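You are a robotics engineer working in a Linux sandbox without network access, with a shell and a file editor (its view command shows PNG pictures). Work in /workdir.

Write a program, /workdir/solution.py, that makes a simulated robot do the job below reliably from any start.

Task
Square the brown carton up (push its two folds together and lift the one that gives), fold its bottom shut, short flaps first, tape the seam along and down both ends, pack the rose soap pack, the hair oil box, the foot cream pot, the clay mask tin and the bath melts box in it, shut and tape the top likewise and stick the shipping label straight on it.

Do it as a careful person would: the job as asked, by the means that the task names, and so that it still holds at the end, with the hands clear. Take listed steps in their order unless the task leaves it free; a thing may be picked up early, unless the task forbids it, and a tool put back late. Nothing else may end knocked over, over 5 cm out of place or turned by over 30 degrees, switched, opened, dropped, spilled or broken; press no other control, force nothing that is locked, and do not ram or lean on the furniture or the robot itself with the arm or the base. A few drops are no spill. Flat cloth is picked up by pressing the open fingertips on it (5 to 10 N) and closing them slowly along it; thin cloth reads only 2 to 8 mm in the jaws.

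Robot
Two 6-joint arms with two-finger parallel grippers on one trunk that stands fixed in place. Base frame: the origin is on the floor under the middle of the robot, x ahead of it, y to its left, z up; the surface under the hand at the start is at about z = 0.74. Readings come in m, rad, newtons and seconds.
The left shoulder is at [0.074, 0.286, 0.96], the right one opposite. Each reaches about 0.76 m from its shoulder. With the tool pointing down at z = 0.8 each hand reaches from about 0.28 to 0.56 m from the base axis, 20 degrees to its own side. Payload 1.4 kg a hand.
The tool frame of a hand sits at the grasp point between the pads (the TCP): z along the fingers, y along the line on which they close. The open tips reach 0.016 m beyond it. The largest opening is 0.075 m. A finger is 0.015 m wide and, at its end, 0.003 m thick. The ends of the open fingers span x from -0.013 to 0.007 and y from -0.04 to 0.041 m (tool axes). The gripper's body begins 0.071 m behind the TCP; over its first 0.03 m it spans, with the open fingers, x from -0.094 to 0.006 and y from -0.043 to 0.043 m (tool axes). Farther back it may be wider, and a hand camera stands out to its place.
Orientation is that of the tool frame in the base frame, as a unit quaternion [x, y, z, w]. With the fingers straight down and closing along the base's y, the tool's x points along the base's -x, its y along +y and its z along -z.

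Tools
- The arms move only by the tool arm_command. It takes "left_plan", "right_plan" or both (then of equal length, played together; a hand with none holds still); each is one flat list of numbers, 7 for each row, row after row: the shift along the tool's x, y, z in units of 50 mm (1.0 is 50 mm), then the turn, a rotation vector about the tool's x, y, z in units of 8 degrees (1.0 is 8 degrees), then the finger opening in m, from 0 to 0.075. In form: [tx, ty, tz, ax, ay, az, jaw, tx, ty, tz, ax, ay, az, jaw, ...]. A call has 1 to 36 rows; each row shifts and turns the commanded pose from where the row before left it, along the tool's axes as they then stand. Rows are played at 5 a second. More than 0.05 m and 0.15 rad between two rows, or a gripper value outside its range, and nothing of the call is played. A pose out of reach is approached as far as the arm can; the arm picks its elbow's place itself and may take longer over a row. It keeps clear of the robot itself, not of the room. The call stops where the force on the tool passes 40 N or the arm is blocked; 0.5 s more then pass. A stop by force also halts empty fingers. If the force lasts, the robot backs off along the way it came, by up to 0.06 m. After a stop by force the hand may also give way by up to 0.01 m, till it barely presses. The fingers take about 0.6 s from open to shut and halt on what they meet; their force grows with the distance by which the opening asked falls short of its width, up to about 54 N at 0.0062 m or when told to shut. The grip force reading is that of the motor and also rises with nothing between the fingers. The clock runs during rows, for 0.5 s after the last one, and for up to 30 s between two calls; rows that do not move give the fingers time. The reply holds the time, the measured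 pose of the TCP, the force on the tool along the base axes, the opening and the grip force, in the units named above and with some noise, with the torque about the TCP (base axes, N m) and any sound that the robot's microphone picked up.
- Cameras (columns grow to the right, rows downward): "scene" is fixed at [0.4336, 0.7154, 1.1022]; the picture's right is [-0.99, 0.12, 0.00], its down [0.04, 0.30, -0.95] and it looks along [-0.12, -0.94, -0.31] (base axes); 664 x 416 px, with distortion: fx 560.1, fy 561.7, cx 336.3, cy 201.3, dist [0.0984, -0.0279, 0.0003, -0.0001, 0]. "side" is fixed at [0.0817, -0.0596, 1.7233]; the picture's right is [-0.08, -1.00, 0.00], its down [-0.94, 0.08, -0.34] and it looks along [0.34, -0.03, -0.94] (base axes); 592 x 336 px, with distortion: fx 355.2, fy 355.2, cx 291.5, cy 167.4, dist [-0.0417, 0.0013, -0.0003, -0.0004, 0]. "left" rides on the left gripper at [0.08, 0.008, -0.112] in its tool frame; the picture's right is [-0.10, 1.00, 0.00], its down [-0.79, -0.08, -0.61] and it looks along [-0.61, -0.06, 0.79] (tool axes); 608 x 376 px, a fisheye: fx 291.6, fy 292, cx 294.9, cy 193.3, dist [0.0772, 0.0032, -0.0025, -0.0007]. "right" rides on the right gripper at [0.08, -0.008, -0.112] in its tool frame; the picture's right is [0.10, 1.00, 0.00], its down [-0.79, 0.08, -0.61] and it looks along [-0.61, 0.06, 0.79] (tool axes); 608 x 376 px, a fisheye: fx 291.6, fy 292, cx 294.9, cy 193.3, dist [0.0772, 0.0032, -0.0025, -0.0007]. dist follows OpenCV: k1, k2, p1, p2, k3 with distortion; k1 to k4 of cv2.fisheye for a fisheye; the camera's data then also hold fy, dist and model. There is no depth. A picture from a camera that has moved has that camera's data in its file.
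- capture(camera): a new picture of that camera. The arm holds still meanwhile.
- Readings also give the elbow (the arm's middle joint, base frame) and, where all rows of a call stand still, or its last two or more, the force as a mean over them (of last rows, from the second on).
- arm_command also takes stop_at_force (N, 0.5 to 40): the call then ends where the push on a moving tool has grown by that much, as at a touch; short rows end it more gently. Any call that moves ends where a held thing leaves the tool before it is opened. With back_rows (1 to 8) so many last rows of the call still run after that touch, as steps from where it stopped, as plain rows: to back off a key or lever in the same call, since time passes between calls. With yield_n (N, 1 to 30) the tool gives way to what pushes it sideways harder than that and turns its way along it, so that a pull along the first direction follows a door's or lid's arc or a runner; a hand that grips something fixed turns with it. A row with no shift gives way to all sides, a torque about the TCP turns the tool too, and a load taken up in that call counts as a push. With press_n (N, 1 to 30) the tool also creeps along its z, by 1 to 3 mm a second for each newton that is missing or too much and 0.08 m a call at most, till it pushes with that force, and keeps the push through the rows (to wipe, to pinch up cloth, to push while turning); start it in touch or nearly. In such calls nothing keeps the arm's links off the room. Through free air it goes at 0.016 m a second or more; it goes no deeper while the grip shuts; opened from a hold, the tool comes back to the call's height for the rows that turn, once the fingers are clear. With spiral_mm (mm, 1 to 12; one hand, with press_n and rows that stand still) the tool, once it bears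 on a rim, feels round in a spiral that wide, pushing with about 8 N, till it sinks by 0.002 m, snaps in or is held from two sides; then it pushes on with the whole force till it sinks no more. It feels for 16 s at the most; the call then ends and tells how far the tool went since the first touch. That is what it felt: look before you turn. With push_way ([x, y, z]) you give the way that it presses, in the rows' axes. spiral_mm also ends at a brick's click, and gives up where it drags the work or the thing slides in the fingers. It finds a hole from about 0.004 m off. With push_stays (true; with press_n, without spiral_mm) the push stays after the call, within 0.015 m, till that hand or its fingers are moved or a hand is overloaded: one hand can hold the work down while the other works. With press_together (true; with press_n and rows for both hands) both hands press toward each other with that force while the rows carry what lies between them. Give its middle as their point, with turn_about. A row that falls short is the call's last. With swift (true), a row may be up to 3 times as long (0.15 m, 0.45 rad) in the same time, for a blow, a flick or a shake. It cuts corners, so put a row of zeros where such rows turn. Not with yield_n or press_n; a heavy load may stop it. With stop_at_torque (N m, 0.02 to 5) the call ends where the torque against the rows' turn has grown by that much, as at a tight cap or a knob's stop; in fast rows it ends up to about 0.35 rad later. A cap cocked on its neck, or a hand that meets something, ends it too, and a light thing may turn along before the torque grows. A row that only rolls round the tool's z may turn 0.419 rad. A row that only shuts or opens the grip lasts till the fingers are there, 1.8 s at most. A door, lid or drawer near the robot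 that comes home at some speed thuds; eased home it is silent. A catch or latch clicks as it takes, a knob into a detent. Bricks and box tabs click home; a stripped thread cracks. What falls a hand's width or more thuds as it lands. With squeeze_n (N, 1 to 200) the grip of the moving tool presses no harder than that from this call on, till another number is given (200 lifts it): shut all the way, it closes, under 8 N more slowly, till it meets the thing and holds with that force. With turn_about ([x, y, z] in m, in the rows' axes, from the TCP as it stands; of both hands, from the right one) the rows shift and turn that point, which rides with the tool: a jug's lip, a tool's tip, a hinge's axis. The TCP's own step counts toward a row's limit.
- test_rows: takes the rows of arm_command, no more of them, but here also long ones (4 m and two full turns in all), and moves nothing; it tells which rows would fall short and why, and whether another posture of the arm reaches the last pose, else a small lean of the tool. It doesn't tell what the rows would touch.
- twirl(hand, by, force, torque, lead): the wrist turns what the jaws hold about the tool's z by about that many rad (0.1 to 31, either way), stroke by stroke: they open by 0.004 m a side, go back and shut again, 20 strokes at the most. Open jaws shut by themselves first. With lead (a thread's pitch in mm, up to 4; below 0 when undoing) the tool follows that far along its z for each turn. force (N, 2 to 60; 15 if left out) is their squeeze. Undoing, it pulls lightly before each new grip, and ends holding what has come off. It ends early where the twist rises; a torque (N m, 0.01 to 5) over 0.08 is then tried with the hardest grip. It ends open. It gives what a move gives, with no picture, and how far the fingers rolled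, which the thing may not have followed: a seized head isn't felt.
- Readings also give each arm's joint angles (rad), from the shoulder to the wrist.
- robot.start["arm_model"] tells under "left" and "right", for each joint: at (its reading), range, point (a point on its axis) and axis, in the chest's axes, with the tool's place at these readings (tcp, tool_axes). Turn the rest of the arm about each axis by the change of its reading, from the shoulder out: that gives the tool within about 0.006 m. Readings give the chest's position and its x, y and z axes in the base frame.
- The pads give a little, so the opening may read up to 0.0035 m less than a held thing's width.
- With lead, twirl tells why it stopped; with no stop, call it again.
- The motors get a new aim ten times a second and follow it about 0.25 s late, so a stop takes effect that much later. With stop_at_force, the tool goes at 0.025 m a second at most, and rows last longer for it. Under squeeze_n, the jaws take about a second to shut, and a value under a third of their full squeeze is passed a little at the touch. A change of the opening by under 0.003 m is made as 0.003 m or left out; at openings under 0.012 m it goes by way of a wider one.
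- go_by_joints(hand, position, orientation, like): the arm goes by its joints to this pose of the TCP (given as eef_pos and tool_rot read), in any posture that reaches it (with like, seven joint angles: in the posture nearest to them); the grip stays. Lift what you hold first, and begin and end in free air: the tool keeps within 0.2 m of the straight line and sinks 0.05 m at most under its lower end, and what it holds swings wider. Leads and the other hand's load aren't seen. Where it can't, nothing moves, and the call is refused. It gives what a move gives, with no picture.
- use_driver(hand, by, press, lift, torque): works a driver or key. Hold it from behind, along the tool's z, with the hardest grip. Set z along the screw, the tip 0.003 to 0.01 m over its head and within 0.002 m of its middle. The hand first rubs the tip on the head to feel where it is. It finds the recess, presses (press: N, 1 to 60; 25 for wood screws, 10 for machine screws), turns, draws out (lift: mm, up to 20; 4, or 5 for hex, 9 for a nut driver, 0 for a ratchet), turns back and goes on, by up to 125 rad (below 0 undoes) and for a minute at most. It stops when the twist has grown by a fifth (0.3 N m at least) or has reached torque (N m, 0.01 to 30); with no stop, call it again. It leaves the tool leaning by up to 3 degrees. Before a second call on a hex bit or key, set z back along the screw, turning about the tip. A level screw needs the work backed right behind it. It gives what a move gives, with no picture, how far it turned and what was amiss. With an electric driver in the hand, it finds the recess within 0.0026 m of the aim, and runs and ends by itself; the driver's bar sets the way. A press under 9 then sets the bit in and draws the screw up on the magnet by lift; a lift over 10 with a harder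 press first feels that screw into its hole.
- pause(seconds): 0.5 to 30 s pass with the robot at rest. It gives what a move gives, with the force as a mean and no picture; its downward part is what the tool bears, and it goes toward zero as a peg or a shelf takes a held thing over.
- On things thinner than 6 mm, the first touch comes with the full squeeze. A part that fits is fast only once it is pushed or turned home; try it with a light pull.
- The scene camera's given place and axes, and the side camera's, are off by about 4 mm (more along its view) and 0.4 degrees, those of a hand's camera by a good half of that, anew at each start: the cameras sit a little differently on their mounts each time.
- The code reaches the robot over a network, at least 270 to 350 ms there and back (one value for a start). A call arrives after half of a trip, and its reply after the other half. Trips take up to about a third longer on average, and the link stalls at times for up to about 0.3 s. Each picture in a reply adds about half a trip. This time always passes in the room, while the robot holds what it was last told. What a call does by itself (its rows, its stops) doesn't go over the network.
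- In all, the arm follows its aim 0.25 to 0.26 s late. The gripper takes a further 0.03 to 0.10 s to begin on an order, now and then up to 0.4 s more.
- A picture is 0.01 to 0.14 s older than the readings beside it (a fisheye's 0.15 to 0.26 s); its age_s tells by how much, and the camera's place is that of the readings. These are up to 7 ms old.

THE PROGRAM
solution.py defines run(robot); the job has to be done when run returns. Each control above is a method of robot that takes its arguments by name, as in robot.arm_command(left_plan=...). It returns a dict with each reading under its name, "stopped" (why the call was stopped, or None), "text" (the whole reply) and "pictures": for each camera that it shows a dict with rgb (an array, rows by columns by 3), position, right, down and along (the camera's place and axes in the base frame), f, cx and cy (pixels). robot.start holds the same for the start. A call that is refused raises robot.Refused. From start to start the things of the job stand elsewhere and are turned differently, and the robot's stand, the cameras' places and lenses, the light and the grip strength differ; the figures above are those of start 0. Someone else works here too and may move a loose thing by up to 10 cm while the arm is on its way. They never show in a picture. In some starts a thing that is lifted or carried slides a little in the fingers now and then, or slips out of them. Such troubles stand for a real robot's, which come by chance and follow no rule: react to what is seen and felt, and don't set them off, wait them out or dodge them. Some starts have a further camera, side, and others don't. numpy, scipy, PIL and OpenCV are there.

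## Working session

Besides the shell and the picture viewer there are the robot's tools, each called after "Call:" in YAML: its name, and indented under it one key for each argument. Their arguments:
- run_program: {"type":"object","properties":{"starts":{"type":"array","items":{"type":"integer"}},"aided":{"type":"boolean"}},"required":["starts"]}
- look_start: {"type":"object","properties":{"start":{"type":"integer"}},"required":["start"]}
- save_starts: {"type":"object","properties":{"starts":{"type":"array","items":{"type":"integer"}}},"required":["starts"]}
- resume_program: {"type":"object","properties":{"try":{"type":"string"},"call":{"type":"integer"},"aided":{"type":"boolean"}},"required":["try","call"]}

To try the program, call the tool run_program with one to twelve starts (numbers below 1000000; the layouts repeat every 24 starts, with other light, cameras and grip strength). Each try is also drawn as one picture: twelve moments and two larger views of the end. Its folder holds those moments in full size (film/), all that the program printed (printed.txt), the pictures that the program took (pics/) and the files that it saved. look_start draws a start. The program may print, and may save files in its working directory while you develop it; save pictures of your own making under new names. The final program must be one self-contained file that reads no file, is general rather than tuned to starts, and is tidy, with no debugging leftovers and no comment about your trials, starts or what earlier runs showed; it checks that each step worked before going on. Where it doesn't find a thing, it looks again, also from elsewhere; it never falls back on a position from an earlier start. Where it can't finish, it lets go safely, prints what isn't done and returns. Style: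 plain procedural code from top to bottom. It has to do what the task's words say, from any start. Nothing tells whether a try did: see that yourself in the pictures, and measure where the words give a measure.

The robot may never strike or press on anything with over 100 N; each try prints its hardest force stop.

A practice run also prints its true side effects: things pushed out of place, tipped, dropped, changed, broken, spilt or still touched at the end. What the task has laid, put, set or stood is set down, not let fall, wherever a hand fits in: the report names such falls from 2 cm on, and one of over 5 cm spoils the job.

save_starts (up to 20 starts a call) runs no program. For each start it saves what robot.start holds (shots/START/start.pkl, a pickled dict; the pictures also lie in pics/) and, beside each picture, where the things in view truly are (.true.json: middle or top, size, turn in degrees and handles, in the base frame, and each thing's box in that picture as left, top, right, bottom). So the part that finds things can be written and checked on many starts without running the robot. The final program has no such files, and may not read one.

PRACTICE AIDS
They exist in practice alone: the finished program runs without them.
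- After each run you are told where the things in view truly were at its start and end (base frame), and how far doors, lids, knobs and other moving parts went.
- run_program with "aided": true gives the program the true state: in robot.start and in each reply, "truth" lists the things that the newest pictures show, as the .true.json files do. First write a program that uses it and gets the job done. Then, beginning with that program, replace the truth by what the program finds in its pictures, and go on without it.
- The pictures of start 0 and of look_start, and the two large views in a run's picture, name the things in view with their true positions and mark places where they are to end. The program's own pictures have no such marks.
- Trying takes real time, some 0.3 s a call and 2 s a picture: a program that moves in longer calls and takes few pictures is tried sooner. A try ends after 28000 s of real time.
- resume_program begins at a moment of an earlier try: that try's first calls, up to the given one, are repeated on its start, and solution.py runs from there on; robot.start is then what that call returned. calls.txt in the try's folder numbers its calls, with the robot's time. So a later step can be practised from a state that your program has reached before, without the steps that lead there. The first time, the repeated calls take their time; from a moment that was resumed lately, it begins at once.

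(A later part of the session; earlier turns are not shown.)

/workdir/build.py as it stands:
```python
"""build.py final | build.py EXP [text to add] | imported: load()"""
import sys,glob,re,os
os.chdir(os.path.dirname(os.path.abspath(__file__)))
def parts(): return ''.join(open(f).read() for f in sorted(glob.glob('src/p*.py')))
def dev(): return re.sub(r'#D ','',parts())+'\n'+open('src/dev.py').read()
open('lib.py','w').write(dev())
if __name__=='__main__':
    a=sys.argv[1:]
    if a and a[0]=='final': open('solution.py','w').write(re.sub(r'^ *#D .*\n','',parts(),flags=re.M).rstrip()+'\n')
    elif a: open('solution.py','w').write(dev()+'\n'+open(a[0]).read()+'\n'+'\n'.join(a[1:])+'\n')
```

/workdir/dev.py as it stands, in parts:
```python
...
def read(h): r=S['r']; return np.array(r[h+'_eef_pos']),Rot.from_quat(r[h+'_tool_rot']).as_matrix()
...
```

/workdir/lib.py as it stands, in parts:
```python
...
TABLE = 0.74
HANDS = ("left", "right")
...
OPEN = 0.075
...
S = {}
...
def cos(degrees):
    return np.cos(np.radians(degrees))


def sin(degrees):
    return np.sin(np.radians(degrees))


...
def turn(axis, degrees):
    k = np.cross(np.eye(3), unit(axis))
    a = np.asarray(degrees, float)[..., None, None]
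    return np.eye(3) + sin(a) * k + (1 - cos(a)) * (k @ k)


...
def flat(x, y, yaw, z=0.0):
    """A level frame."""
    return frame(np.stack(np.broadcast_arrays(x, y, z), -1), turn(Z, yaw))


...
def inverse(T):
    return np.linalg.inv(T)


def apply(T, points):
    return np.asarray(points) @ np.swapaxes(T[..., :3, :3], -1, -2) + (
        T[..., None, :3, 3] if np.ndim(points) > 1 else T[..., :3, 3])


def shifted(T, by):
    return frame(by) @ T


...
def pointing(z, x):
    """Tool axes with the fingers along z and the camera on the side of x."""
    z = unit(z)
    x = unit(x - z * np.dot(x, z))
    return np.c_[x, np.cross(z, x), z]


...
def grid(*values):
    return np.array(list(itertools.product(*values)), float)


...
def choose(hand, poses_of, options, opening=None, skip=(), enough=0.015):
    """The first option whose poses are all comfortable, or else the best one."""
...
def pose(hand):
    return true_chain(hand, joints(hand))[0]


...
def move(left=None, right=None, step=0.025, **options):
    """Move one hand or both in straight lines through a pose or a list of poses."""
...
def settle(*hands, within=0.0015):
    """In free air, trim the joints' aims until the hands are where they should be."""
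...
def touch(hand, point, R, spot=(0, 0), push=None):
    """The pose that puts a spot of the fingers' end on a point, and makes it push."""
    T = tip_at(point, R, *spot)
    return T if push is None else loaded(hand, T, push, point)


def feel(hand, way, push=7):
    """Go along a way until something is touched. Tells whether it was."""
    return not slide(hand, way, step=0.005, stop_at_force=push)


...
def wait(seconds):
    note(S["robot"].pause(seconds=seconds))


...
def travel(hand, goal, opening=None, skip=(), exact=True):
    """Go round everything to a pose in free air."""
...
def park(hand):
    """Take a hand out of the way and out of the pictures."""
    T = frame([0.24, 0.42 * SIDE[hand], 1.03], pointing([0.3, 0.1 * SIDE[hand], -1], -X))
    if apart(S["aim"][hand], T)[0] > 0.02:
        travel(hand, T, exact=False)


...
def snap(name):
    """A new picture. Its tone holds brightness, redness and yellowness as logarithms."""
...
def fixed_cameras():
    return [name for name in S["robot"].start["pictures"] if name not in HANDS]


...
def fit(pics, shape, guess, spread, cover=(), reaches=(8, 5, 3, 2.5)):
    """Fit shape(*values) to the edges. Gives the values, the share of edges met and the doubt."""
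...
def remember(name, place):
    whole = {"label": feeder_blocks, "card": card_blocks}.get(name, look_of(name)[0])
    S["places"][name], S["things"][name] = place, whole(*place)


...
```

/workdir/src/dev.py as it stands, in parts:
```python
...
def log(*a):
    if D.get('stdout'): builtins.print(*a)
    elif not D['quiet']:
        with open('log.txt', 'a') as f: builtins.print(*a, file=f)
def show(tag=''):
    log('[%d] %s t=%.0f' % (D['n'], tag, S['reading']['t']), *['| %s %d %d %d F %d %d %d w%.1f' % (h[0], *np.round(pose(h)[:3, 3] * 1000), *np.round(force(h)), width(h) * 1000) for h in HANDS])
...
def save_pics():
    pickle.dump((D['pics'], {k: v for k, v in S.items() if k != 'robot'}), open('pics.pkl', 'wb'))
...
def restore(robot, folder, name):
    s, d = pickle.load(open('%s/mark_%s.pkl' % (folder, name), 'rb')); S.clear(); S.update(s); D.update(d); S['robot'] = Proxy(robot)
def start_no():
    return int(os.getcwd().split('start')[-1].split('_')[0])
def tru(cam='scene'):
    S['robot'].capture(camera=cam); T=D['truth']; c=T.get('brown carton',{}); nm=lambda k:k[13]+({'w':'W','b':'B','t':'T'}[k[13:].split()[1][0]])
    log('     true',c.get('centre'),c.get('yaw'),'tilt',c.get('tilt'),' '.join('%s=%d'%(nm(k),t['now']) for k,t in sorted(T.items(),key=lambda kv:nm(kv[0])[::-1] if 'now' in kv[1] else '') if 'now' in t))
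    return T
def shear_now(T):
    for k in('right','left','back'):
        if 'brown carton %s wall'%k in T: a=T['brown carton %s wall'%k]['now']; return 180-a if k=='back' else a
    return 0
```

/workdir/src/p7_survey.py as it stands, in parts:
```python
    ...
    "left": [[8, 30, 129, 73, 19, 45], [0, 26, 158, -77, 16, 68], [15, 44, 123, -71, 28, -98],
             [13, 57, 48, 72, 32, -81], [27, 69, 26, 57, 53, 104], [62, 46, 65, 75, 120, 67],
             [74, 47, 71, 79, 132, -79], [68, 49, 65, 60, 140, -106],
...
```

```bash
cd /workdir; for d in runs/046*; do echo $d; grep -v "calibrate\|^found\|^travel" $d/log.txt | sed 's/[a-z][BT]=-\?[0-9]* //g' | awk '/true/{printf "%s",$0;next}{printf "\n%s",$0}' | cut -c1-170; done
```

```text
runs/046_start0

   [14] STOPPED stopped in row 30 (left hand): the force on the tool passed its limit at 40 N (the readings are from
   UNREACHABLE left [ 27.  74.  14.  67.  53. 104.] -0.01
   [15] STOPPED stopped in row 1 (left hand): the force on the tool passed its limit at 40 N (the readings are from 
   [16] STOPPED stopped in row 2 (left hand): the force on the tool passed its limit at 40 N (the readings are from 
   UNREACHABLE left [ 27.  74.  14.  66.  53. 104.] -0.01
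   [17] STOPPED stopped in row 1 (left hand): the force on the tool passed its limit at 40 N (the readings are from 
== survey at call 52 t=147
VARIANT (28, -0.004)
choose left left_poses [15.    0.02 30.  ] ease 0.015
choose right right_poses [20.    0.02] ease -0.004
[63] down t=195 | l 325 -60 755 F 1 0 1 w0.0 | r 492 -432 758 F -3 2 14 w11.4
[64] in t=198 | l 337 -81 768 F -1 3 2 w0.0 | r 487 -423 756 F 2 -12 18 w12.0     true [0.355, -0.184, 0.742] -65.0 tilt 0 bW=178 lW=2
[67] lifted t=201 | l 339 -87 771 F -1 2 2 w0.0 | r 471 -397 849 F 3 -3 -1 w12.0     true [0.345, -0.168, 0.742] -65.0 tilt 0 bW=178 lW=2
[69] F 9 t=203 | l 343 -94 778 F -2 2 1 w0.0 | r 465 -391 852 F 4 -3 0 w12.0     true [0.345, -0.168, 0.742] -65.0 tilt 0 bW=178 lW=2
[71] F 12 t=205 | l 347 -103 786 F 0 0 0 w0.0 | r 460 -384 857 F -3 1 0 w12.0     true [0.345, -0.168, 0.742] -65.0 tilt 0 bW=178 lW=2
[73] F 15 t=207 | l 349 -111 794 F -1 0 -2 w0.0 | r 455 -377 859 F 1 0 0 w12.0     true [0.345, -0.168, 0.742] -65.0 tilt 0 bW=178 lW=2
[75] F 18 t=209 | l 355 -121 805 F 0 1 -1 w0.0 | r 450 -370 862 F 0 0 0 w12.0     true [0.345, -0.168, 0.742] -65.0 tilt 0 bW=178 lW=2
[77] F 22 t=211 | l 359 -131 817 F 0 0 -1 w0.0 | r 443 -361 865 F -1 1 -1 w12.0     true [0.345, -0.168, 0.742] -65.0 tilt 0 bW=178 lW=2
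   UNREACHABLE right [-22.  53.  62.  86.  48. -38.] -0.02
[79] F 26 t=214 | l 363 -142 830 F 0 0 -2 w0.0 | r 439 -354 872 F -4 1 0 w12.0     true [0.345, -0.168, 0.742] -65.0 tilt 0 bW=178 lW=2
   UNREACHABLE right [-22.  53.  62.  88.  47. -37.] -0.06
[81] F 30 t=216 | l 367 -152 846 F 2 0 -2 w0.0 | r 433 -346 874 F 4 -3 1 w12.0     true [0.345, -0.168, 0.742] -65.0 tilt 0 bW=178 lW=2
   UNREACHABLE right [-22.  53.  62.  88.  47. -37.] -0.04     true [0.345, -0.168, 0.742] -65.0 tilt 0 bW=178 lW=2
VARIANT (28, 0.0)
choose left left_poses [15.    0.02 20.  ] ease 0.011
choose right right_poses [20.    0.02] ease -0.002
[103] down t=255 | l 316 -47 756 F -2 3 2 w0.0 | r 484 -416 759 F -4 2 7 w11.8
[104] in t=258 | l 330 -73 768 F -2 4 1 w0.0 | r 482 -412 759 F 4 -12 10 w12.4     true [0.346, -0.169, 0.742] -66.0 tilt 0 bW=178 lW=2
[107] lifted t=261 | l 331 -77 770 F -1 2 0 w0.0 | r 464 -381 859 F 0 -2 -2 w12.0     true [0.339, -0.158, 0.742] -66.0 tilt 0 bW=178 lW=2
[109] F 9 t=263 | l 338 -89 778 F -2 2 1 w0.0 | r 458 -374 862 F 4 -3 -1 w12.0     true [0.339, -0.158, 0.742] -66.0 tilt 0 bW=178 lW=2
[111] F 12 t=265 | l 342 -96 784 F 0 0 -2 w0.0 | r 453 -368 865 F 2 -1 0 w12.0     true [0.339, -0.158, 0.742] -66.0 tilt 0 bW=178 lW=2
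[113] F 15 t=267 | l 346 -108 792 F 3 -2 -2 w0.0 | r 447 -361 868 F 2 -1 0 w12.0     true [0.339, -0.158, 0.742] -66.0 tilt 0 bW=178 lW=2
[115] F 18 t=269 | l 352 -118 800 F -1 2 0 w0.0 | r 441 -353 871 F -1 0 -2 w12.0     true [0.339, -0.158, 0.742] -66.0 tilt 0 bW=178 lW=2
[117] F 22 t=271 | l 357 -131 813 F 0 0 0 w0.0 | r 435 -345 875 F 3 -2 0 w12.0     true [0.339, -0.158, 0.742] -66.0 tilt 0 bW=178 lW=2
[119] F 26 t=274 | l 362 -143 826 F 1 0 -2 w0.0 | r 430 -337 881 F -4 2 0 w12.0     true [0.339, -0.158, 0.742] -66.0 tilt 0 bW=178 lW=2
[121] F 30 t=276 | l 367 -156 841 F 0 1 -2 w0.0 | r 424 -329 885 F 0 0 1 w12.0     true [0.339, -0.158, 0.742] -66.0 tilt 0 bW=178 lW=2     true [0.339, -0.157, 0.742] -6
VARIANT (10, -0.004)
choose left left_poses [15.    0.02 20.  ] ease 0.003
choose right right_poses [20.    0.02] ease 0.018
[142] down t=313 | l 310 -36 773 F -1 3 1 w0.0 | r 475 -402 759 F 3 -2 7 w12.0
[143] in t=316 | l 326 -59 783 F 0 -1 1 w0.0 | r 472 -398 758 F 3 -8 9 w12.4     true [0.339, -0.157, 0.742] -65.0 tilt 0 bW=178 lW=2
[146] lifted t=320 | l 329 -63 786 F -1 2 0 w0.0 | r 449 -361 856 F 1 0 -2 w12.0     true [0.328, -0.14, 0.742] -66.0 tilt 0 bW=178 lW=2
[148] F 9 t=321 | l 334 -72 792 F -1 3 0 w0.0 | r 442 -355 859 F -1 1 0 w12.0     true [0.328, -0.14, 0.742] -66.0 tilt 0 bW=178 lW=2
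[150] F 12 t=324 | l 341 -85 802 F -1 2 1 w0.0 | r 435 -345 860 F -3 2 1 w12.0     true [0.328, -0.14, 0.742] -66.0 tilt 0 bW=178 lW=2
[152] F 15 t=326 | l 345 -94 809 F -2 3 -1 w0.0 | r 428 -338 862 F 2 -1 0 w12.0     true [0.328, -0.14, 0.742] -66.0 tilt 0 bW=178 lW=2
[154] F 18 t=327 | l 350 -104 818 F -1 2 1 w0.0 | r 420 -330 862 F 3 -1 0 w12.0     true [0.328, -0.14, 0.742] -66.0 tilt 0 bW=178 lW=2
[156] F 22 t=330 | l 357 -117 830 F -2 1 0 w0.0 | r 411 -320 866 F 0 0 1 w12.0     true [0.328, -0.14, 0.742] -66.0 tilt 0 bW=178 lW=2
[158] F 26 t=332 | l 362 -129 843 F 0 1 -1 w0.0 | r 402 -310 870 F 0 -1 2 w12.0     true [0.328, -0.14, 0.742] -66.0 tilt 0 bW=178 lW=2
[160] F 30 t=334 | l 368 -141 858 F 0 0 0 w0.0 | r 393 -299 873 F -4 1 0 w12.0     true [0.328, -0.14, 0.742] -66.0 tilt 0 bW=178 lW=2     true [0.328, -0.14, 0.742] -66.
runs/046_start17

== survey at call 48 t=141
VARIANT (28, 0.0)
choose left left_poses [15.   -0.02 20.  ] ease 0.008
choose right right_poses [20.   -0.02] ease 0.029
[58] down t=191 | l 311 -142 755 F 3 -3 2 w0.0 | r 251 -543 759 F -2 0 9 w11.8
   [59] STOPPED stopped in row 7 (right hand): the force on the tool passed its limit at 40 N (the readings are from
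[59] in t=194 | l 312 -166 767 F 0 1 -1 w0.0 | r 252 -539 760 F 0 1 2 w11.8     true [0.311, -0.265, 0.742] -98.0 tilt 0 bW=178 lW=2
[62] lifted t=198 | l 310 -166 766 F 0 2 0 w0.0 | r 251 -499 864 F -1 -1 -2 w11.8     true [0.311, -0.265, 0.742] -98.0 tilt 0 bW=178 lW=2
[64] F 9 t=200 | l 310 -176 772 F 0 1 0 w0.0 | r 249 -490 868 F -1 1 0 w11.8     true [0.311, -0.265, 0.742] -98.0 tilt 0 bW=178 lW=2
[66] F 12 t=201 | l 308 -185 777 F 2 -3 -2 w0.0 | r 247 -482 871 F -1 -2 0 w11.8     true [0.311, -0.265, 0.742] -98.0 tilt 0 bW=178 lW=2
[68] F 15 t=203 | l 308 -195 783 F -1 2 -1 w0.0 | r 247 -473 875 F 0 0 0 w11.8     true [0.311, -0.265, 0.742] -98.0 tilt 0 bW=178 lW=2
[70] F 18 t=205 | l 307 -204 790 F -1 2 -1 w0.0 | r 245 -465 878 F 0 -2 0 w11.8     true [0.311, -0.265, 0.742] -98.0 tilt 0 bW=178 lW=2
[72] F 22 t=207 | l 305 -216 799 F 0 1 -2 w0.0 | r 244 -454 884 F -1 2 1 w11.8     true [0.311, -0.265, 0.742] -98.0 tilt 0 bW=178 lW=2
[74] F 26 t=209 | l 302 -228 808 F 1 -1 -2 w0.0 | r 241 -443 889 F 0 -3 -1 w11.8     true [0.311, -0.265, 0.742] -98.0 tilt 0 bW=178 lW=2
[76] F 30 t=211 | l 301 -239 819 F 0 0 -2 w0.0 | r 240 -434 897 F -1 1 1 w11.8     true [0.311, -0.265, 0.742] -98.0 tilt 0 bW=178 lW=2     true [0.311, -0.263, 0.742] -9
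VARIANT (10, -0.004)
choose left left_poses [15.   -0.02 20.  ] ease 0.009
choose right right_poses [20.   -0.02] ease 0.030
[96] down t=248 | l 310 -141 757 F -2 4 2 w0.0 | r 254 -540 758 F 0 -2 8 w11.8
[97] in t=251 | l 313 -163 765 F -2 5 2 w0.0 | r 254 -534 758 F -1 -8 10 w12.4     true [0.311, -0.264, 0.742] -98.0 tilt 0 bW=178 lW=2
[100] lifted t=254 | l 313 -168 768 F -2 3 2 w0.0 | r 253 -491 858 F 0 0 -3 w11.8     true [0.315, -0.249, 0.742] -100.0 tilt 0 bW=178 lW=2
[102] F 9 t=256 | l 312 -177 772 F 0 1 0 w0.0 | r 250 -481 861 F 0 -3 -2 w11.8     true [0.315, -0.249, 0.742] -100.0 tilt 0 bW=178 lW=2
[104] F 12 t=258 | l 311 -186 778 F -1 3 0 w0.0 | r 248 -470 862 F 1 -4 0 w11.8     true [0.315, -0.249, 0.742] -100.0 tilt 0 bW=178 lW=2
[106] F 15 t=260 | l 310 -195 783 F 0 2 -1 w0.0 | r 245 -459 863 F 1 -3 -1 w11.8     true [0.315, -0.249, 0.742] -100.0 tilt 0 bW=178 lW=2
[108] F 18 t=262 | l 309 -205 790 F 0 2 -1 w0.0 | r 243 -447 866 F -1 -2 -1 w11.8     true [0.315, -0.249, 0.742] -100.0 tilt 0 bW=178 lW=2
[110] F 22 t=263 | l 308 -218 801 F -1 0 -1 w0.0 | r 240 -435 869 F 0 0 0 w11.8     true [0.315, -0.249, 0.742] -100.0 tilt 0 bW=178 lW=2
[112] F 26 t=265 | l 305 -229 810 F 3 -3 -2 w0.0 | r 237 -421 873 F 1 0 1 w11.8     true [0.315, -0.249, 0.742] -100.0 tilt 0 bW=178 lW=2
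[114] F 30 t=267 | l 303 -240 820 F 2 -3 -2 w0.0 | r 235 -407 879 F -1 0 1 w11.8     true [0.315, -0.249, 0.742] -100.0 tilt 0 bW=178 lW=2     true [0.315, -0.245, 0.742]
VARIANT (28, -0.004)
choose left left_poses [15.   -0.04 30.  ] ease 0.014
choose right right_poses [20.   -0.02] ease 0.030
[136] down t=307 | l 298 -116 754 F 0 -2 0 w0.0 | r 249 -522 757 F -5 -9 24 w11.5
[137] in t=309 | l 299 -137 765 F -2 3 1 w0.0 | r 247 -516 754 F -10 -13 32 w12.0     true [0.315, -0.245, 0.742] -100.0 tilt 0 bW=178 lW=2
[140] lifted t=313 | l 298 -140 767 F 1 0 1 w0.0 | r 251 -481 853 F 0 0 -1 w11.8     true [0.318, -0.236, 0.742] -101.0 tilt 0 bW=178 lW=2
[142] F 9 t=314 | l 297 -148 772 F -2 3 2 w0.0 | r 249 -472 857 F 1 0 -1 w11.8     true [0.318, -0.236, 0.742] -101.0 tilt 0 bW=178 lW=2
[144] F 12 t=316 | l 297 -156 778 F 1 2 1 w0.0 | r 247 -463 860 F 0 -2 0 w11.8     true [0.318, -0.236, 0.742] -101.0 tilt 0 bW=178 lW=2
[146] F 15 t=318 | l 295 -164 785 F -1 3 0 w0.0 | r 246 -456 864 F -1 1 0 w11.8     true [0.318, -0.236, 0.742] -101.0 tilt 0 bW=178 lW=2
[148] F 18 t=320 | l 293 -171 790 F -1 1 0 w0.0 | r 246 -448 868 F 0 -1 1 w11.8     true [0.318, -0.236, 0.742] -101.0 tilt 0 bW=178 lW=2
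[150] F 22 t=322 | l 292 -181 799 F 1 0 0 w0.0 | r 243 -437 873 F -1 0 1 w11.8     true [0.318, -0.236, 0.742] -101.0 tilt 0 bW=178 lW=2
[152] F 26 t=324 | l 290 -189 809 F 0 0 -1 w0.0 | r 241 -427 878 F 0 -1 1 w11.8     true [0.318, -0.236, 0.742] -101.0 tilt 0 bW=178 lW=2
[154] F 30 t=326 | l 289 -199 819 F 0 -1 0 w0.0 | r 240 -417 884 F 0 -2 0 w11.8     true [0.318, -0.236, 0.742] -101.0 tilt 0 bW=178 lW=2     true [0.318, -0.235, 0.742] 
runs/046_start3

== survey at call 48 t=139
VARIANT (28, 0.0)
choose left left_poses [15.   -0.02 30.  ] ease 0.033
choose right right_poses [20.   -0.04] ease 0.012
[58] down t=186 | l 357 21 754 F 1 4 4 w0.0 | r 338 -388 759 F -2 -8 18 w12.2
[59] in t=188 | l 360 3 762 F -2 2 2 w0.0 | r 336 -383 759 F -6 -17 23 w12.8     true [0.375, -0.109, 0.742] -90.0 tilt 0 bW=178 lW=2
[62] lifted t=192 | l 362 -1 764 F 0 0 1 w0.0 | r 334 -350 860 F 0 -2 -2 w12.2     true [0.375, -0.094, 0.742] -91.0 tilt 0 bW=178 lW=2
[64] F 9 t=194 | l 361 -6 767 F -2 1 0 w0.0 | r 330 -344 863 F 0 -1 -2 w12.2     true [0.375, -0.094, 0.742] -91.0 tilt 0 bW=178 lW=2
[66] F 12 t=196 | l 362 -13 772 F 2 0 0 w0.0 | r 327 -339 864 F 1 -2 0 w12.2     true [0.375, -0.094, 0.742] -91.0 tilt 0 bW=178 lW=2
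[68] F 15 t=198 | l 363 -20 778 F 0 1 -1 w0.0 | r 324 -332 867 F 0 -1 0 w12.2     true [0.375, -0.094, 0.742] -91.0 tilt 0 bW=178 lW=2
[70] F 18 t=199 | l 365 -27 784 F -1 2 1 w0.0 | r 322 -326 869 F -2 2 1 w12.2     true [0.375, -0.094, 0.742] -91.0 tilt 0 bW=178 lW=2
[72] F 22 t=201 | l 365 -34 790 F 0 2 0 w0.0 | r 318 -318 873 F -1 1 2 w12.2     true [0.375, -0.094, 0.742] -91.0 tilt 0 bW=178 lW=2
[74] F 26 t=203 | l 366 -43 797 F -1 1 0 w0.0 | r 315 -310 876 F 0 -1 2 w12.2     true [0.375, -0.094, 0.742] -91.0 tilt 0 bW=178 lW=2
[76] F 30 t=205 | l 365 -49 804 F 2 0 -2 w0.0 | r 309 -303 879 F 0 -1 0 w12.2     true [0.375, -0.094, 0.742] -91.0 tilt 0 bW=178 lW=2     true [0.375, -0.093, 0.742] -91
VARIANT (10, -0.004)
choose left left_poses [15.   -0.02 30.  ] ease 0.029
choose right right_poses [20.   -0.02] ease 0.012
[98] down t=240 | l 361 31 755 F 0 3 0 w0.0 | r 352 -372 759 F 0 -3 12 w12.2
[99] in t=242 | l 363 14 762 F 0 0 2 w0.0 | r 353 -369 758 F -4 -10 13 w13.0     true [0.374, -0.096, 0.742] -90.0 tilt 0 bW=178 lW=2
[102] lifted t=246 | l 362 11 764 F 0 0 0 w0.0 | r 354 -328 863 F 0 -1 -2 w12.2     true [0.376, -0.083, 0.742] -91.0 tilt 0 bW=178 lW=2
[104] F 9 t=247 | l 364 6 768 F 2 0 1 w0.0 | r 350 -323 864 F -3 1 0 w12.2     true [0.376, -0.083, 0.742] -91.0 tilt 0 bW=178 lW=2
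[106] F 12 t=249 | l 364 -1 772 F 1 -2 0 w0.0 | r 347 -317 864 F 0 0 0 w12.2     true [0.376, -0.083, 0.742] -91.0 tilt 0 bW=178 lW=2
[108] F 15 t=251 | l 364 -7 777 F -1 0 0 w0.0 | r 343 -310 865 F 2 0 0 w12.2     true [0.376, -0.083, 0.742] -91.0 tilt 0 bW=178 lW=2
[110] F 18 t=252 | l 364 -13 782 F -2 2 1 w0.0 | r 341 -302 866 F 2 -1 -1 w12.2     true [0.376, -0.083, 0.742] -91.0 tilt 0 bW=178 lW=2
[112] F 22 t=254 | l 364 -21 788 F 0 0 0 w0.0 | r 336 -293 867 F 0 -1 0 w12.2     true [0.376, -0.083, 0.742] -91.0 tilt 0 bW=178 lW=2
[114] F 26 t=256 | l 363 -28 794 F 0 0 0 w0.0 | r 332 -283 870 F -4 0 0 w12.2     true [0.376, -0.083, 0.742] -91.0 tilt 0 bW=178 lW=2
[116] F 30 t=258 | l 363 -37 802 F 1 0 -2 w0.0 | r 329 -275 872 F -1 1 1 w12.2     true [0.376, -0.083, 0.742] -91.0 tilt 0 bW=178 lW=2     true [0.375, -0.083, 0.742] -9
VARIANT (28, -0.004)
choose left left_poses [15.   -0.02 30.  ] ease 0.026
choose right right_poses [20.   -0.04] ease 0.016
[137] down t=291 | l 361 42 755 F -1 1 2 w0.0 | r 330 -363 757 F -8 -10 31 w11.9
   [138] STOPPED stopped in row 5 (right hand): the force on the tool passed its limit at 46 N (the readings are from
[138] in t=293 | l 363 36 758 F 0 -2 1 w0.0 | r 331 -363 759 F -2 -5 17 w12.2     true [0.375, -0.083, 0.742] -91.0 tilt 0 bW=178 lW=2
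[141] lifted t=297 | l 361 34 757 F -1 6 0 w0.0 | r 327 -336 852 F 0 -6 -1 w11.9     true [0.375, -0.077, 0.768] -91.0 tilt 15 bW=178 lW=2
[143] F 9 t=298 | l 361 33 757 F 0 9 2 w0.0 | r 326 -334 854 F -1 -8 1 w11.9     true [0.376, -0.077, 0.769] -91.0 tilt 15 bW=178 lW=2
[145] F 12 t=300 | l 361 32 758 F 3 11 1 w0.0 | r 326 -334 853 F -3 -11 2 w11.6     true [0.375, -0.077, 0.768] -91.0 tilt 15 bW=178 lW=2
[147] F 15 t=302 | l 361 32 758 F 1 12 -1 w0.0 | r 321 -332 853 F -1 -10 2 w11.6     true [0.373, -0.082, 0.754] -92.0 tilt 7 bW=157 lW=22     true [0.377, -0.08, 0.742] 
runs/046_start6

== survey at call 48 t=138
VARIANT (10, -0.004)
choose left left_poses [15.   -0.02 30.  ] ease 0.027
choose right right_poses [20.   -0.02] ease 0.022
[58] down t=186 | l 507 -29 755 F -3 2 2 w0.0 | r 507 -434 759 F 1 -1 4 w11.5
[59] in t=188 | l 509 -48 763 F -4 2 2 w0.0 | r 508 -428 759 F 1 -10 8 w12.2     true None None tilt None bW=178 lW=2
[62] lifted t=192 | l 510 -51 764 F -2 2 2 w0.0 | r 508 -389 857 F 0 -1 -2 w11.7     true None None tilt None bW=178 lW=2 rW=2
[64] F 9 t=194 | l 509 -58 768 F -3 2 1 w0.0 | r 503 -383 857 F 5 -2 0 w11.7     true None None tilt None bW=178 lW=2 rW=2
[66] F 12 t=195 | l 510 -65 774 F -2 2 0 w0.0 | r 502 -374 859 F -1 0 -1 w11.7     true None None tilt None bW=178 lW=2 rW=2
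[68] F 15 t=197 | l 510 -73 779 F -1 1 0 w0.0 | r 499 -365 862 F -5 1 0 w11.7     true None None tilt None bW=178 lW=2 rW=2
[70] F 18 t=199 | l 510 -81 784 F 0 0 0 w0.0 | r 497 -357 862 F 3 0 0 w11.7     true None None tilt None bW=178 lW=2 rW=2
[72] F 22 t=201 | l 509 -90 791 F -1 1 0 w0.0 | r 494 -345 864 F -1 0 2 w11.7     true None None tilt None bW=178 lW=2 rW=2
[74] F 26 t=202 | l 508 -98 798 F -2 0 0 w0.0 | r 490 -333 867 F -1 1 0 w11.7     true None None tilt None bW=178 lW=2 rW=2
[76] F 30 t=204 | l 507 -107 806 F 0 0 -1 w0.0 | r 487 -322 869 F -1 0 1 w11.7     true None None tilt None bW=178 lW=2 rW=2     true None None tilt None bW=178 lW=2 rW=2
VARIANT (28, -0.004)
choose left left_poses [15.   -0.02 30.  ] ease 0.016
choose right right_poses [20.   -0.02] ease 0.011
[96] down t=240 | l 507 -8 755 F -2 1 1 w0.0 | r 509 -416 758 F -7 -5 17 w11.4
[97] in t=242 | l 508 -28 763 F -5 3 2 w0.0 | r 509 -411 758 F -5 -15 21 w11.8     true None None tilt None bW=178 lW=2 rW=2
   [99] STOPPED stopped in row 2 (right hand): the force on the tool passed its limit at 40 N (the readings are from
[100] lifted t=246 | l 509 -31 765 F -4 2 0 w0.0 | r 505 -378 853 F 0 0 -2 w11.7     true None None tilt None bW=178 lW=2 rW=2
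[102] F 9 t=248 | l 508 -35 768 F 1 -1 0 w0.0 | r 503 -371 858 F 0 1 0 w11.7     true None None tilt None bW=178 lW=2 rW=2
[104] F 12 t=250 | l 509 -43 774 F -4 2 1 w0.0 | r 501 -363 859 F 2 -2 0 w11.7     true None None tilt None bW=178 lW=2 rW=2
[106] F 15 t=252 | l 508 -50 778 F 1 0 0 w0.0 | r 499 -357 862 F -2 -1 0 w11.7     true None None tilt None bW=178 lW=2 rW=2
[108] F 18 t=253 | l 508 -57 782 F 1 0 0 w0.0 | r 498 -349 864 F -1 0 1 w11.7     true None None tilt None bW=178 lW=2 rW=2
[110] F 22 t=255 | l 507 -65 788 F 0 1 -1 w0.0 | r 495 -340 867 F -1 0 2 w11.7     true None None tilt None bW=178 lW=2 rW=2
[112] F 26 t=256 | l 508 -74 796 F 2 -2 0 w0.0 | r 491 -331 870 F -2 1 1 w11.7     true None None tilt None bW=178 lW=2 rW=2
[114] F 30 t=258 | l 506 -83 804 F 0 1 -1 w0.0 | r 488 -322 874 F 1 0 2 w11.7     true None None tilt None bW=178 lW=2 rW=2     true None None tilt None bW=178 lW=2 rW=2
VARIANT (28, 0.0)
choose left left_poses [15.   -0.02 30.  ] ease 0.014
choose right right_poses [20.   -0.02] ease 0.013
[135] down t=295 | l 505 -2 755 F -6 4 4 w0.0 | r 511 -410 760 F 2 -6 8 w11.5
[136] in t=297 | l 510 -21 762 F -5 2 1 w0.0 | r 511 -405 759 F -2 -14 15 w12.0     true None None tilt None bW=178 lW=2 rW=2
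[139] lifted t=301 | l 511 -25 763 F 2 0 0 w0.0 | r 510 -367 856 F 1 0 -2 w11.7     true None None tilt None bW=178 lW=2 rW=2
[141] F 9 t=303 | l 510 -31 767 F -4 2 2 w0.0 | r 507 -361 859 F 1 0 -1 w11.7     true None None tilt None bW=178 lW=2 rW=2
[143] F 12 t=304 | l 511 -39 772 F -4 3 0 w0.0 | r 505 -354 861 F 3 -2 0 w11.7     true None None tilt None bW=178 lW=2 rW=2
[145] F 15 t=306 | l 512 -45 777 F 1 0 0 w0.0 | r 503 -347 863 F 2 -2 0 w11.7     true None None tilt None bW=178 lW=2 rW=2
[147] F 18 t=308 | l 512 -52 782 F 1 -1 1 w0.0 | r 501 -340 865 F 2 -1 0 w11.7     true None None tilt None bW=178 lW=2 rW=2
[149] F 22 t=309 | l 510 -61 789 F -1 2 0 w0.0 | r 498 -331 869 F 1 0 0 w11.7     true None None tilt None bW=178 lW=2 rW=2
[151] F 26 t=311 | l 510 -70 796 F 2 -2 -1 w0.0 | r 494 -322 871 F -4 1 0 w11.7     true None None tilt None bW=178 lW=2 rW=2
[153] F 30 t=313 | l 509 -79 803 F -2 0 -1 w0.0 | r 490 -314 875 F -2 0 0 w11.7     true None None tilt None bW=178 lW=2 rW=2     true None None tilt None bW=178 lW=2 rW=
```

```bash
cd /workdir && cat > src/p8_square.py <<'E'
# ------------------------------------------------------- squaring the carton up

def square_up():
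    """One fingertip stops the left fold; the open right hand lifts and pushes the other."""
    C = flat(*S["places"]["carton"], TABLE)
    u, v, _ = C[:3, :3].T

    def tool(lean, out):
        return turn(v, lean) @ pointing(sin(out) * v - cos(out) * Z, -v)

    def stop(out, t, lean, s=-0.109, z=0.0, push=None):
        return touch("left", apply(C, [s, t, z]), tool(-lean, out), (0.007, -0.003), push)

    def fork(out, t, s, z, lean, push=None):
        return touch("right", apply(C, [s, t, z]), tool(lean, out), (0.007, -OPEN / 2), push)

    def on_arc(out, t, shear, push=None):
        depth = np.interp(shear, [30, 60, 105, 135], [0.012, 0.02, 0.02, 0.014])
        lean = np.degrees(np.arcsin(depth / OPEN)) + np.interp(shear, [45, 75], [4, 0])
        s, z = 0.105 + 0.15 * cos(shear), 0.0037 + 0.15 * sin(shear)
        if shear > 90 - lean:
            s += (0.004 + (0.004 - depth) * cos(shear)) / sin(shear)
        else:
            s += 0.004 * sin(shear) - (depth - 0.004 - 0.004 * cos(shear)) * np.tan(np.radians(lean))
        return fork(out, t, s, z + 0.004 - depth, lean, push)

    def stop_poses(*how):
        return [stop(*how, -0.115, 0.01), stop(*how, -0.125, 0.1)]

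    def fork_poses(*how):
        return [fork(*how, 0.263, 0.01, 14), fork(*how, 0.263, 0.1, 14),
                on_arc(*how, 90), on_arc(*how, 132)]

    skip = ("carton", "table", "arm")
    L, _ = choose("left", stop_poses, grid([15, 30, 45], [-0.02, -0.04, 0.02], [30, 40, 20]),
                  0, skip, 0.008)
    R, _ = choose("right", fork_poses, grid([20, 35, 5], [-0.01, -0.035, 0.02]), OPEN, skip, 0.008)
    travel("left", stop(*L, -0.113, 0.06), 0.0)
    travel("right", fork(*R, 0.264, 0.07, 14), OPEN)
    move(stop(*L, -0.111, 0.008), fork(*R, 0.263, 0.008, 14))
    settle(*HANDS, within=0.001)
    move(stop(*L, push=-3 * Z), fork(*R, 0.261, 0.001, 14), step=0.005)
    #D show("down")

    def pushed(height, newtons):
        reach = np.sqrt(0.36 ** 2 - height ** 2)
        along = (reach * u + height * Z) / 0.36
        return (stop(*L, push=0.7 * max(newtons - 3, 0) * u - 3 * Z),
                fork(*R, reach - 0.109, height + 0.002, 14, -newtons * along))

    def gap():
        return np.linalg.norm(apply(pose("left"), [0.007, -0.003, 0.016])
                              - apply(pose("right"), [0.007, -OPEN / 2, 0.016]))

    for height, newtons in ((0, 0), (0, 3), (0.02, 6), (0.1, 7)):
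        move(*pushed(height, newtons), step=0.005 + height / 8)
        #D show("lift %.3f" % gap()); tru()
    before = gap()
    for newtons in (12, 15, 18, 21, 24, 27):
        move(*pushed(0.1, newtons), step=0.005)
        #D show("push %d %.3f" % (newtons, gap())); tru()
        if gap() < before - 0.012:
            break
    for shear, push in ((45, 6), (60, 4), (75, 4), (90, 3)):
        move(stop(*L, push=-3 * Z), on_arc(*R, shear, -push * u - (shear > 70) * 4 * Z), step=0.012)
    #D show("90"); tru()
    move(left=[stop(*L, -0.125, 0.01), stop(*L, -0.19, 0.1), stop(*L, -0.26, 0.2)])
    for shear, ahead, down in ((105, 2, 8), (120, 1, 6), (132, 0, 4)):
        move(right=on_arc(*R, shear, -ahead * u - down * Z), step=0.012)
        #D show("%d" % shear); tru()
    wait(3)
    move(right=[on_arc(*R, 115), on_arc(*R, 95), shifted(on_arc(*R, 80), 0.05 * Z)], step=0.012)
    #D show("off"); tru()


E
python3 - <<'E'
p='src/p7_survey.py'; s=open(p).read()
s=s.replace("[27, 69, 26, 57, 53, 104]","[36, 37, 74, 50, 52, 56]"); open(p,'w').write(s)
E
cat > exp/r.py <<'E'
import glob
def run(robot):
    restore(robot, glob.glob('/workdir/runs/%s_start%d' % (FROM, start_no()))[0], MARK)
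    try: GO()
    except Failed as e: log('FAILED', e)
    save_pics()
E
cat > lg.sh <<'E'
#!/bin/bash
# lg.sh NNN [grep -v pattern]
cd /workdir; for d in $(ls -d runs/$1*); do echo "## $d"; grep -v "calibrate\|^found\|^travel${2:+\|$2}" $d/log.txt | sed "${KEEP:+#}s/[a-z][BT]=-\?[0-9] //g" | awk '/^     true/{sub(/^ +true/," T"); printf "%s",$0;next}{printf "\n%s",$0}' | cut -c1-${W:-165}; echo; grep -A12 Traceback $d/printed.txt | tail -6; done
E
chmod +x lg.sh; python3 build.py exp/r.py "FROM='046';MARK='survey';GO=square_up"
```

```text
(no output)
```

Call:
resume_program:
  try: "046_start3"
  call: 48
  aided: true

```text
start 3: the program ran to its end; ended at 200 s after 44 calls; force stops 0; side effects: none; picture: runs/047_start3/film.png
truly, at the start (base frame, m): brown carton middle [0.375, -0.105, 0.742], turned -90.0 degrees; rose soap pack middle [0.257, 0.204, 0.754], turned 66.0 degrees; brown carton inside top [0.333, -0.105, 0.818], turned -90.0 degrees; hair oil box middle [0.394, 0.24, 0.757], turned -119.0 degrees; foot cream pot middle [0.347, 0.14, 0.759], turned 87.0 degrees; clay mask tin middle [0.451, 0.057, 0.754], turned 37.0 degrees; bath melts box middle [0.544, 0.042, 0.758], turned -46.0 degrees; shipping label middle [0.522, 0.182, 0.815], turned -78.0 degrees; purple face cloth middle [0.302, 0.435, 0.768], its own corners [[0.325, 0.547, 0.743], [0.36, 0.43, 0.745], [0.268, 0.32, 0.743], [0.366, 0.452, 0.786]], 21% lying open; brown carton left bottom flap middle [0.293, -0.075, 0.748], turned to 0.0 degrees (shut 90.0, open 0.0); brown carton front bottom flap middle [0.289, -0.105, 0.742], turned to 0.0 degrees (shut 90.0, open 0.0); brown carton left wall middle [0.375, -0.075, 0.748], turned to 2.0 degrees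 (shut 90.0, open 0.0); brown carton back bottom flap middle [0.289, -0.255, 0.751], turned to 0.0 degrees (shut 90.0, open 0.0); brown carton left top flap middle [0.457, -0.075, 0.748], turned to 0.0 degrees (shut 90.0, open 0.0); brown carton back wall middle [0.375, -0.255, 0.751], turned to 178.0 degrees (shut 90.0, open 0.0); brown carton front top flap middle [0.461, -0.105, 0.742], turned to 0.0 degrees (shut 90.0, open 0.0)
truly, at the end (base frame, m): brown carton middle [0.378, -0.087, 0.742], turned -91.0 degrees; rose soap pack middle [0.257, 0.204, 0.754], turned 66.0 degrees; brown carton inside top [0.336, -0.086, 0.819], turned -91.0 degrees; hair oil box middle [0.394, 0.24, 0.757], turned -119.0 degrees; foot cream pot middle [0.347, 0.14, 0.759], turned 87.0 degrees; clay mask tin middle [0.451, 0.057, 0.754], turned 37.0 degrees; bath melts box middle [0.544, 0.042, 0.758], turned -46.0 degrees; shipping label middle [0.522, 0.182, 0.815], turned -78.0 degrees; brown carton back wall middle [0.376, -0.236, 0.751], turned to 178.0 degrees (shut 90.0, open 0.0); brown carton back bottom flap middle [0.289, -0.235, 0.751], turned to 0.5 degrees (shut 90.0, open 0.0); brown carton back top flap middle [0.462, -0.238, 0.751], turned to 0.3 degrees (shut 90.0, open 0.0); brown carton front bottom flap middle [0.292, -0.085, 0.742], turned to -0.1 degrees (shut 90.0, open 0.0); brown carton left wall middle [0.379, -0.056, 0.748], turned to 2.0 degrees (shut 90.0, open 0.0); brown carton left bottom flap middle [0.296, -0.055, 0.748], turned to 0.2 degrees (shut 90.0, open 0.0); brown carton front top flap middle [0.464, -0.088, 0.742], turned to 0.7 degrees (shut 90.0, open 0.0); label feeder middle [0.548, 0.187, 0.777], turned -78.0 degrees
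truly, parts that move: brown carton left bottom flap turns from 90 (shut) to 0 (open) degrees: 0 at the start, 0 to 0.2 on the way, 0.2 at the end; brown carton front bottom flap turns from 90 (shut) to 0 (open) degrees: 0 at the start, -0.1 to 0 on the way, -0.1 at the end; brown carton left wall turns from 90 (shut) to 0 (open) degrees: 2 at the start, 2 to 2 on the way, 2 at the end; brown carton back bottom flap turns from 90 (shut) to 0 (open) degrees: 0 at the start, 0 to 0.5 on the way, 0.5 at the end; brown carton left top flap turns from 90 (shut) to 0 (open) degrees: 0 at the start, -0.6 to 0 on the way, -0.6 at the end; brown carton back wall turns from 90 (shut) to 0 (open) degrees: 178 at the start, 178 to 178 on the way, 178 at the end; brown carton front top flap turns from 90 (shut) to 0 (open) degrees: 0 at the start, 0 to 0.7 on the way, 0.7 at the end; brown carton back top flap turns from 90 (shut) to 0 (open) degrees: 0 at the start, 0 to 0.3 on the way, 0.3 at the end
```

```bash
cd /workdir; ./lg.sh 047
```

```text
## runs/047_start3

choose left stop_poses [15.   -0.02 30.  ] ease 0.033
choose right fork_poses [20.    -0.035] ease 0.020
[57] down t=156 | l 356 18 753 F -5 10 17 w0.0 | r 343 -333 769 F 0 -1 0 w75.1
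[58] lift 0.365 t=157 | l 356 18 753 F -4 10 16 w0.0 | r 342 -326 767 F 1 -2 0 w75.1 T [0.375, -0.104, 0.742] -90.0 tilt 0 bW=178 lW=2
[60] lift 0.357 t=159 | l 356 18 753 F -5 10 16 w0.0 | r 342 -319 769 F 1 -2 -2 w75.1 T [0.376, -0.097, 0.742] -90.0 tilt 0 bW=178 lW=2
[62] lift 0.355 t=161 | l 356 17 754 F -3 11 15 w0.0 | r 343 -317 789 F 0 -4 -2 w75.1 T [0.377, -0.096, 0.748] -90.0 tilt 3 bW=178 lW=2
[64] lift 0.355 t=163 | l 355 17 753 F -2 13 18 w0.0 | r 347 -303 868 F 0 -6 -1 w75.1 T [0.377, -0.092, 0.771] -90.0 tilt 16 bW=178 lW=2
[66] push 12 0.353 t=165 | l 355 16 754 F -1 15 18 w0.0 | r 343 -302 868 F -1 -9 2 w75.1 T [0.377, -0.092, 0.771] -90.0 tilt 16 bW=178 lW=2
[68] push 15 0.351 t=167 | l 355 16 755 F -2 18 14 w0.0 | r 342 -301 867 F 0 -10 2 w75.1 T [0.377, -0.093, 0.77] -90.0 tilt 16 bW=178 lW=2
[70] push 18 0.349 t=169 | l 355 15 755 F -2 20 17 w0.0 | r 341 -300 867 F 2 -14 4 w75.1 T [0.376, -0.093, 0.77] -91.0 tilt 16 bW=178 lW=2
[72] push 21 0.349 t=170 | l 356 15 754 F -6 23 19 w0.0 | r 339 -300 866 F 1 -14 4 w75.1 T [0.376, -0.093, 0.77] -91.0 tilt 16 bW=178 lW=2
[74] push 24 0.348 t=172 | l 355 14 755 F -3 24 20 w0.0 | r 338 -300 866 F -2 -18 5 w75.1 T [0.376, -0.093, 0.77] -91.0 tilt 16 bW=178 lW=2
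[76] push 27 0.346 t=174 | l 355 13 755 F -4 26 15 w0.0 | r 337 -299 865 F 1 -24 6 w75.1 T [0.376, -0.093, 0.77] -91.0 tilt 16 bW=178 lW=2
   [81] STOPPED stopped in row 3 (right hand): the arm was blocked (hand on something outside); the commanded pose i
[81] 90 t=181 | l 356 18 754 F -1 4 5 w0.0 | r 343 -275 902 F -2 -2 0 w75.1 T [0.377, -0.087, 0.786] -90.0 tilt 25 bW=178 lW=2
[84] 105 t=188 | l 356 167 953 F 2 0 -2 w0.0 | r 336 -143 900 F 1 0 1 w75.1 T [0.378, -0.087, 0.742] -91.0 tilt 0 bW=178 lW=2
[86] 120 t=190 | l 356 167 953 F 2 0 -1 w0.0 | r 334 -106 888 F -3 -2 0 w75.1 T [0.378, -0.087, 0.742] -91.0 tilt 0 bW=178 lW=2
[88] 132 t=192 | l 356 167 954 F 2 -1 -1 w0.0 | r 335 -84 871 F -2 -3 0 w75.1 T [0.378, -0.087, 0.742] -91.0 tilt 0 bW=178 lW=2
[91] off t=199 | l 356 167 954 F 1 0 -1 w0.0 | r 346 -201 953 F 0 1 -2 w75.1 T [0.378, -0.087, 0.742] -91.0 tilt 0 bW=178 lW=2
```

```bash
cd /workdir && cat > src/p8_square.py <<'E'
# ------------------------------------------------------- squaring the carton up

def leaning(C, lean, out):
    """Tool axes that point down, lean toward the carton's left end and reach outward."""
    v = C[:3, 1]
    return turn(v, lean) @ pointing(sin(out) * v - cos(out) * Z, -v)


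def crack_open(level):
    """The left fingertips stop one fold; the right ones lift the other and push till it gives."""
    C = flat(*S["places"]["carton"], TABLE)
    u = C[:3, 0]

    def stop(out, t, lean, s=-0.113, z=0.0, push=None):
        return touch("left", apply(C, [s, t, z]), leaning(C, -lean, out), (0.007, 0.003), push)

    def lifter(out, t, s, z, push=None):
        return touch("right", apply(C, [s, t, z]), leaning(C, 20, out), (0.007, 0.003), push)

    def stop_poses(*how):
        return [stop(*how, -0.115, 0.01), stop(*how, -0.125, 0.1)]

    def lifter_poses(*how):
        return [lifter(*how, 0.26, 0.01), lifter(*how, 0.26, 0.08), lifter(*how, 0.18, 0.13)]

    skip = ("carton", "table", "arm")
    L, _ = choose("left", stop_poses, grid([15, 30, 45], [-0.02, -0.04, 0.02], [30, 35, 24]),
                  0, skip, 0.008)
    R, _ = choose("right", lifter_poses, grid([20, 35, 5], [-0.01, -0.035, 0.02]), 0, skip, 0.008)
    travel("left", stop(*L, z=0.06), 0.0)
    travel("right", lifter(*R, 0.261, 0.07), 0.0)
    move(stop(*L, z=0.006), lifter(*R, 0.262, 0.008))
    settle(*HANDS, within=0.001)
    feel("left", -0.012 * Z)
    #D log("   left touch z %.4f" % (apply(pose("left"), [0.007, 0.003, 0.016])[2] - TABLE))
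    feel("right", -0.012 * Z)
    #D log("   right touch z %.4f" % (apply(pose("right"), [0.007, -0.003, 0.016])[2] - TABLE))
    move(stop(*L, push=-3 * Z), lifter(*R, 0.26, level), step=0.005)
    for s in (0.26, 0.254):
        move(right=lifter(*R, s, level), step=0.005)
        settle("right", within=0.0007)
        #D log("   tip", (apply(inverse(C) @ pose("right"), [0.007, 0.003, 0.016]) * 1000).round(1))

    def pushed(height, newtons):
        reach = np.sqrt(0.36 ** 2 - height ** 2)
        along = (reach * u + height * Z) / 0.36
        return (stop(*L, push=0.7 * max(newtons - 4, 0) * u - 3 * Z),
                lifter(*R, reach - 0.109, height + level, -newtons * along))

    def gap():
        return np.linalg.norm(apply(pose("left"), [0.007, -0.003, 0.016])
                              - apply(pose("right"), [0.007, 0.003, 0.016]))

    for height, newtons in ((0, 0), (0.002, 4), (0.02, 6), (0.1, 7)):
        move(*pushed(height, newtons), step=0.005 + height / 8)
        #D if height < 0.01: log("   tip", (apply(inverse(C) @ pose("right"), [0.007, 0.003, 0.016]) * 1000).round(1))
    #D show("lift %.3f" % gap()); tru()
    before = gap()
    for newtons in (12, 15, 18, 21, 24, 27):
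        move(*pushed(0.1, newtons), step=0.005)
        if gap() < before - 0.012:
            break
    #D show("push %d %.3f" % (newtons, gap())); tru()
    if gap() < before - 0.012:
        for shear, push in ((50, 5), (62, 3), (50, 0), (25, 0)):
            move(stop(*L, push=-3 * Z),
                 lifter(*R, 0.103 + 0.15 * cos(shear), 0.002 + 0.15 * sin(shear), -push * u), step=0.012)
            #D if shear == 62: show("62"); tru()
    else:
        move(*zip(pushed(0.1, 5), pushed(0.005, 3)), step=0.015)
    move([stop(*L, -0.118, 0.005), stop(*L, -0.12, 0.08)],
         [lifter(*R, 0.262, 0.05), lifter(*R, 0.262, 0.1)])
    #D return shear_now(tru()) > 8


def push_square():
    """The open right hand takes the upper corner and leans the tube well past square."""
    C = flat(*S["places"]["carton"], TABLE)
    u = C[:3, 0]

    def on_arc(out, t, shear, push=None):
        depth = np.interp(shear, [30, 60, 105, 135], [0.012, 0.02, 0.02, 0.014])
        lean = np.degrees(np.arcsin(depth / OPEN)) + np.interp(shear, [45, 75], [4, 0])
        s, z = 0.105 + 0.15 * cos(shear), 0.0037 + 0.15 * sin(shear)
        if shear > 90 - lean:
            s += (0.004 + (0.004 - depth) * cos(shear)) / sin(shear)
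        else:
            s += 0.004 * sin(shear) - (depth - 0.004 - 0.004 * cos(shear)) * np.tan(np.radians(lean))
        return touch("right", apply(C, [s, t, z + 0.004 - depth]), leaning(C, lean, out), (0.007, -OPEN / 2), push)


E
cat > exp/pop.py <<'E'
def GO():
    for level in (0.007, 0.0055, 0.0085):
        if crack_open(level): break
        for h in HANDS: park(h)
        pics = [snap(c) for c in fixed_cameras()]; remember('carton', fit(pics, flat_carton, S['places']['carton'], (0.02, 0.02, 5))[0])
E
cat exp/r.py >> exp/pop.py; python3 build.py exp/pop.py "FROM='046';MARK='survey'"
```

```text
(no output)
```

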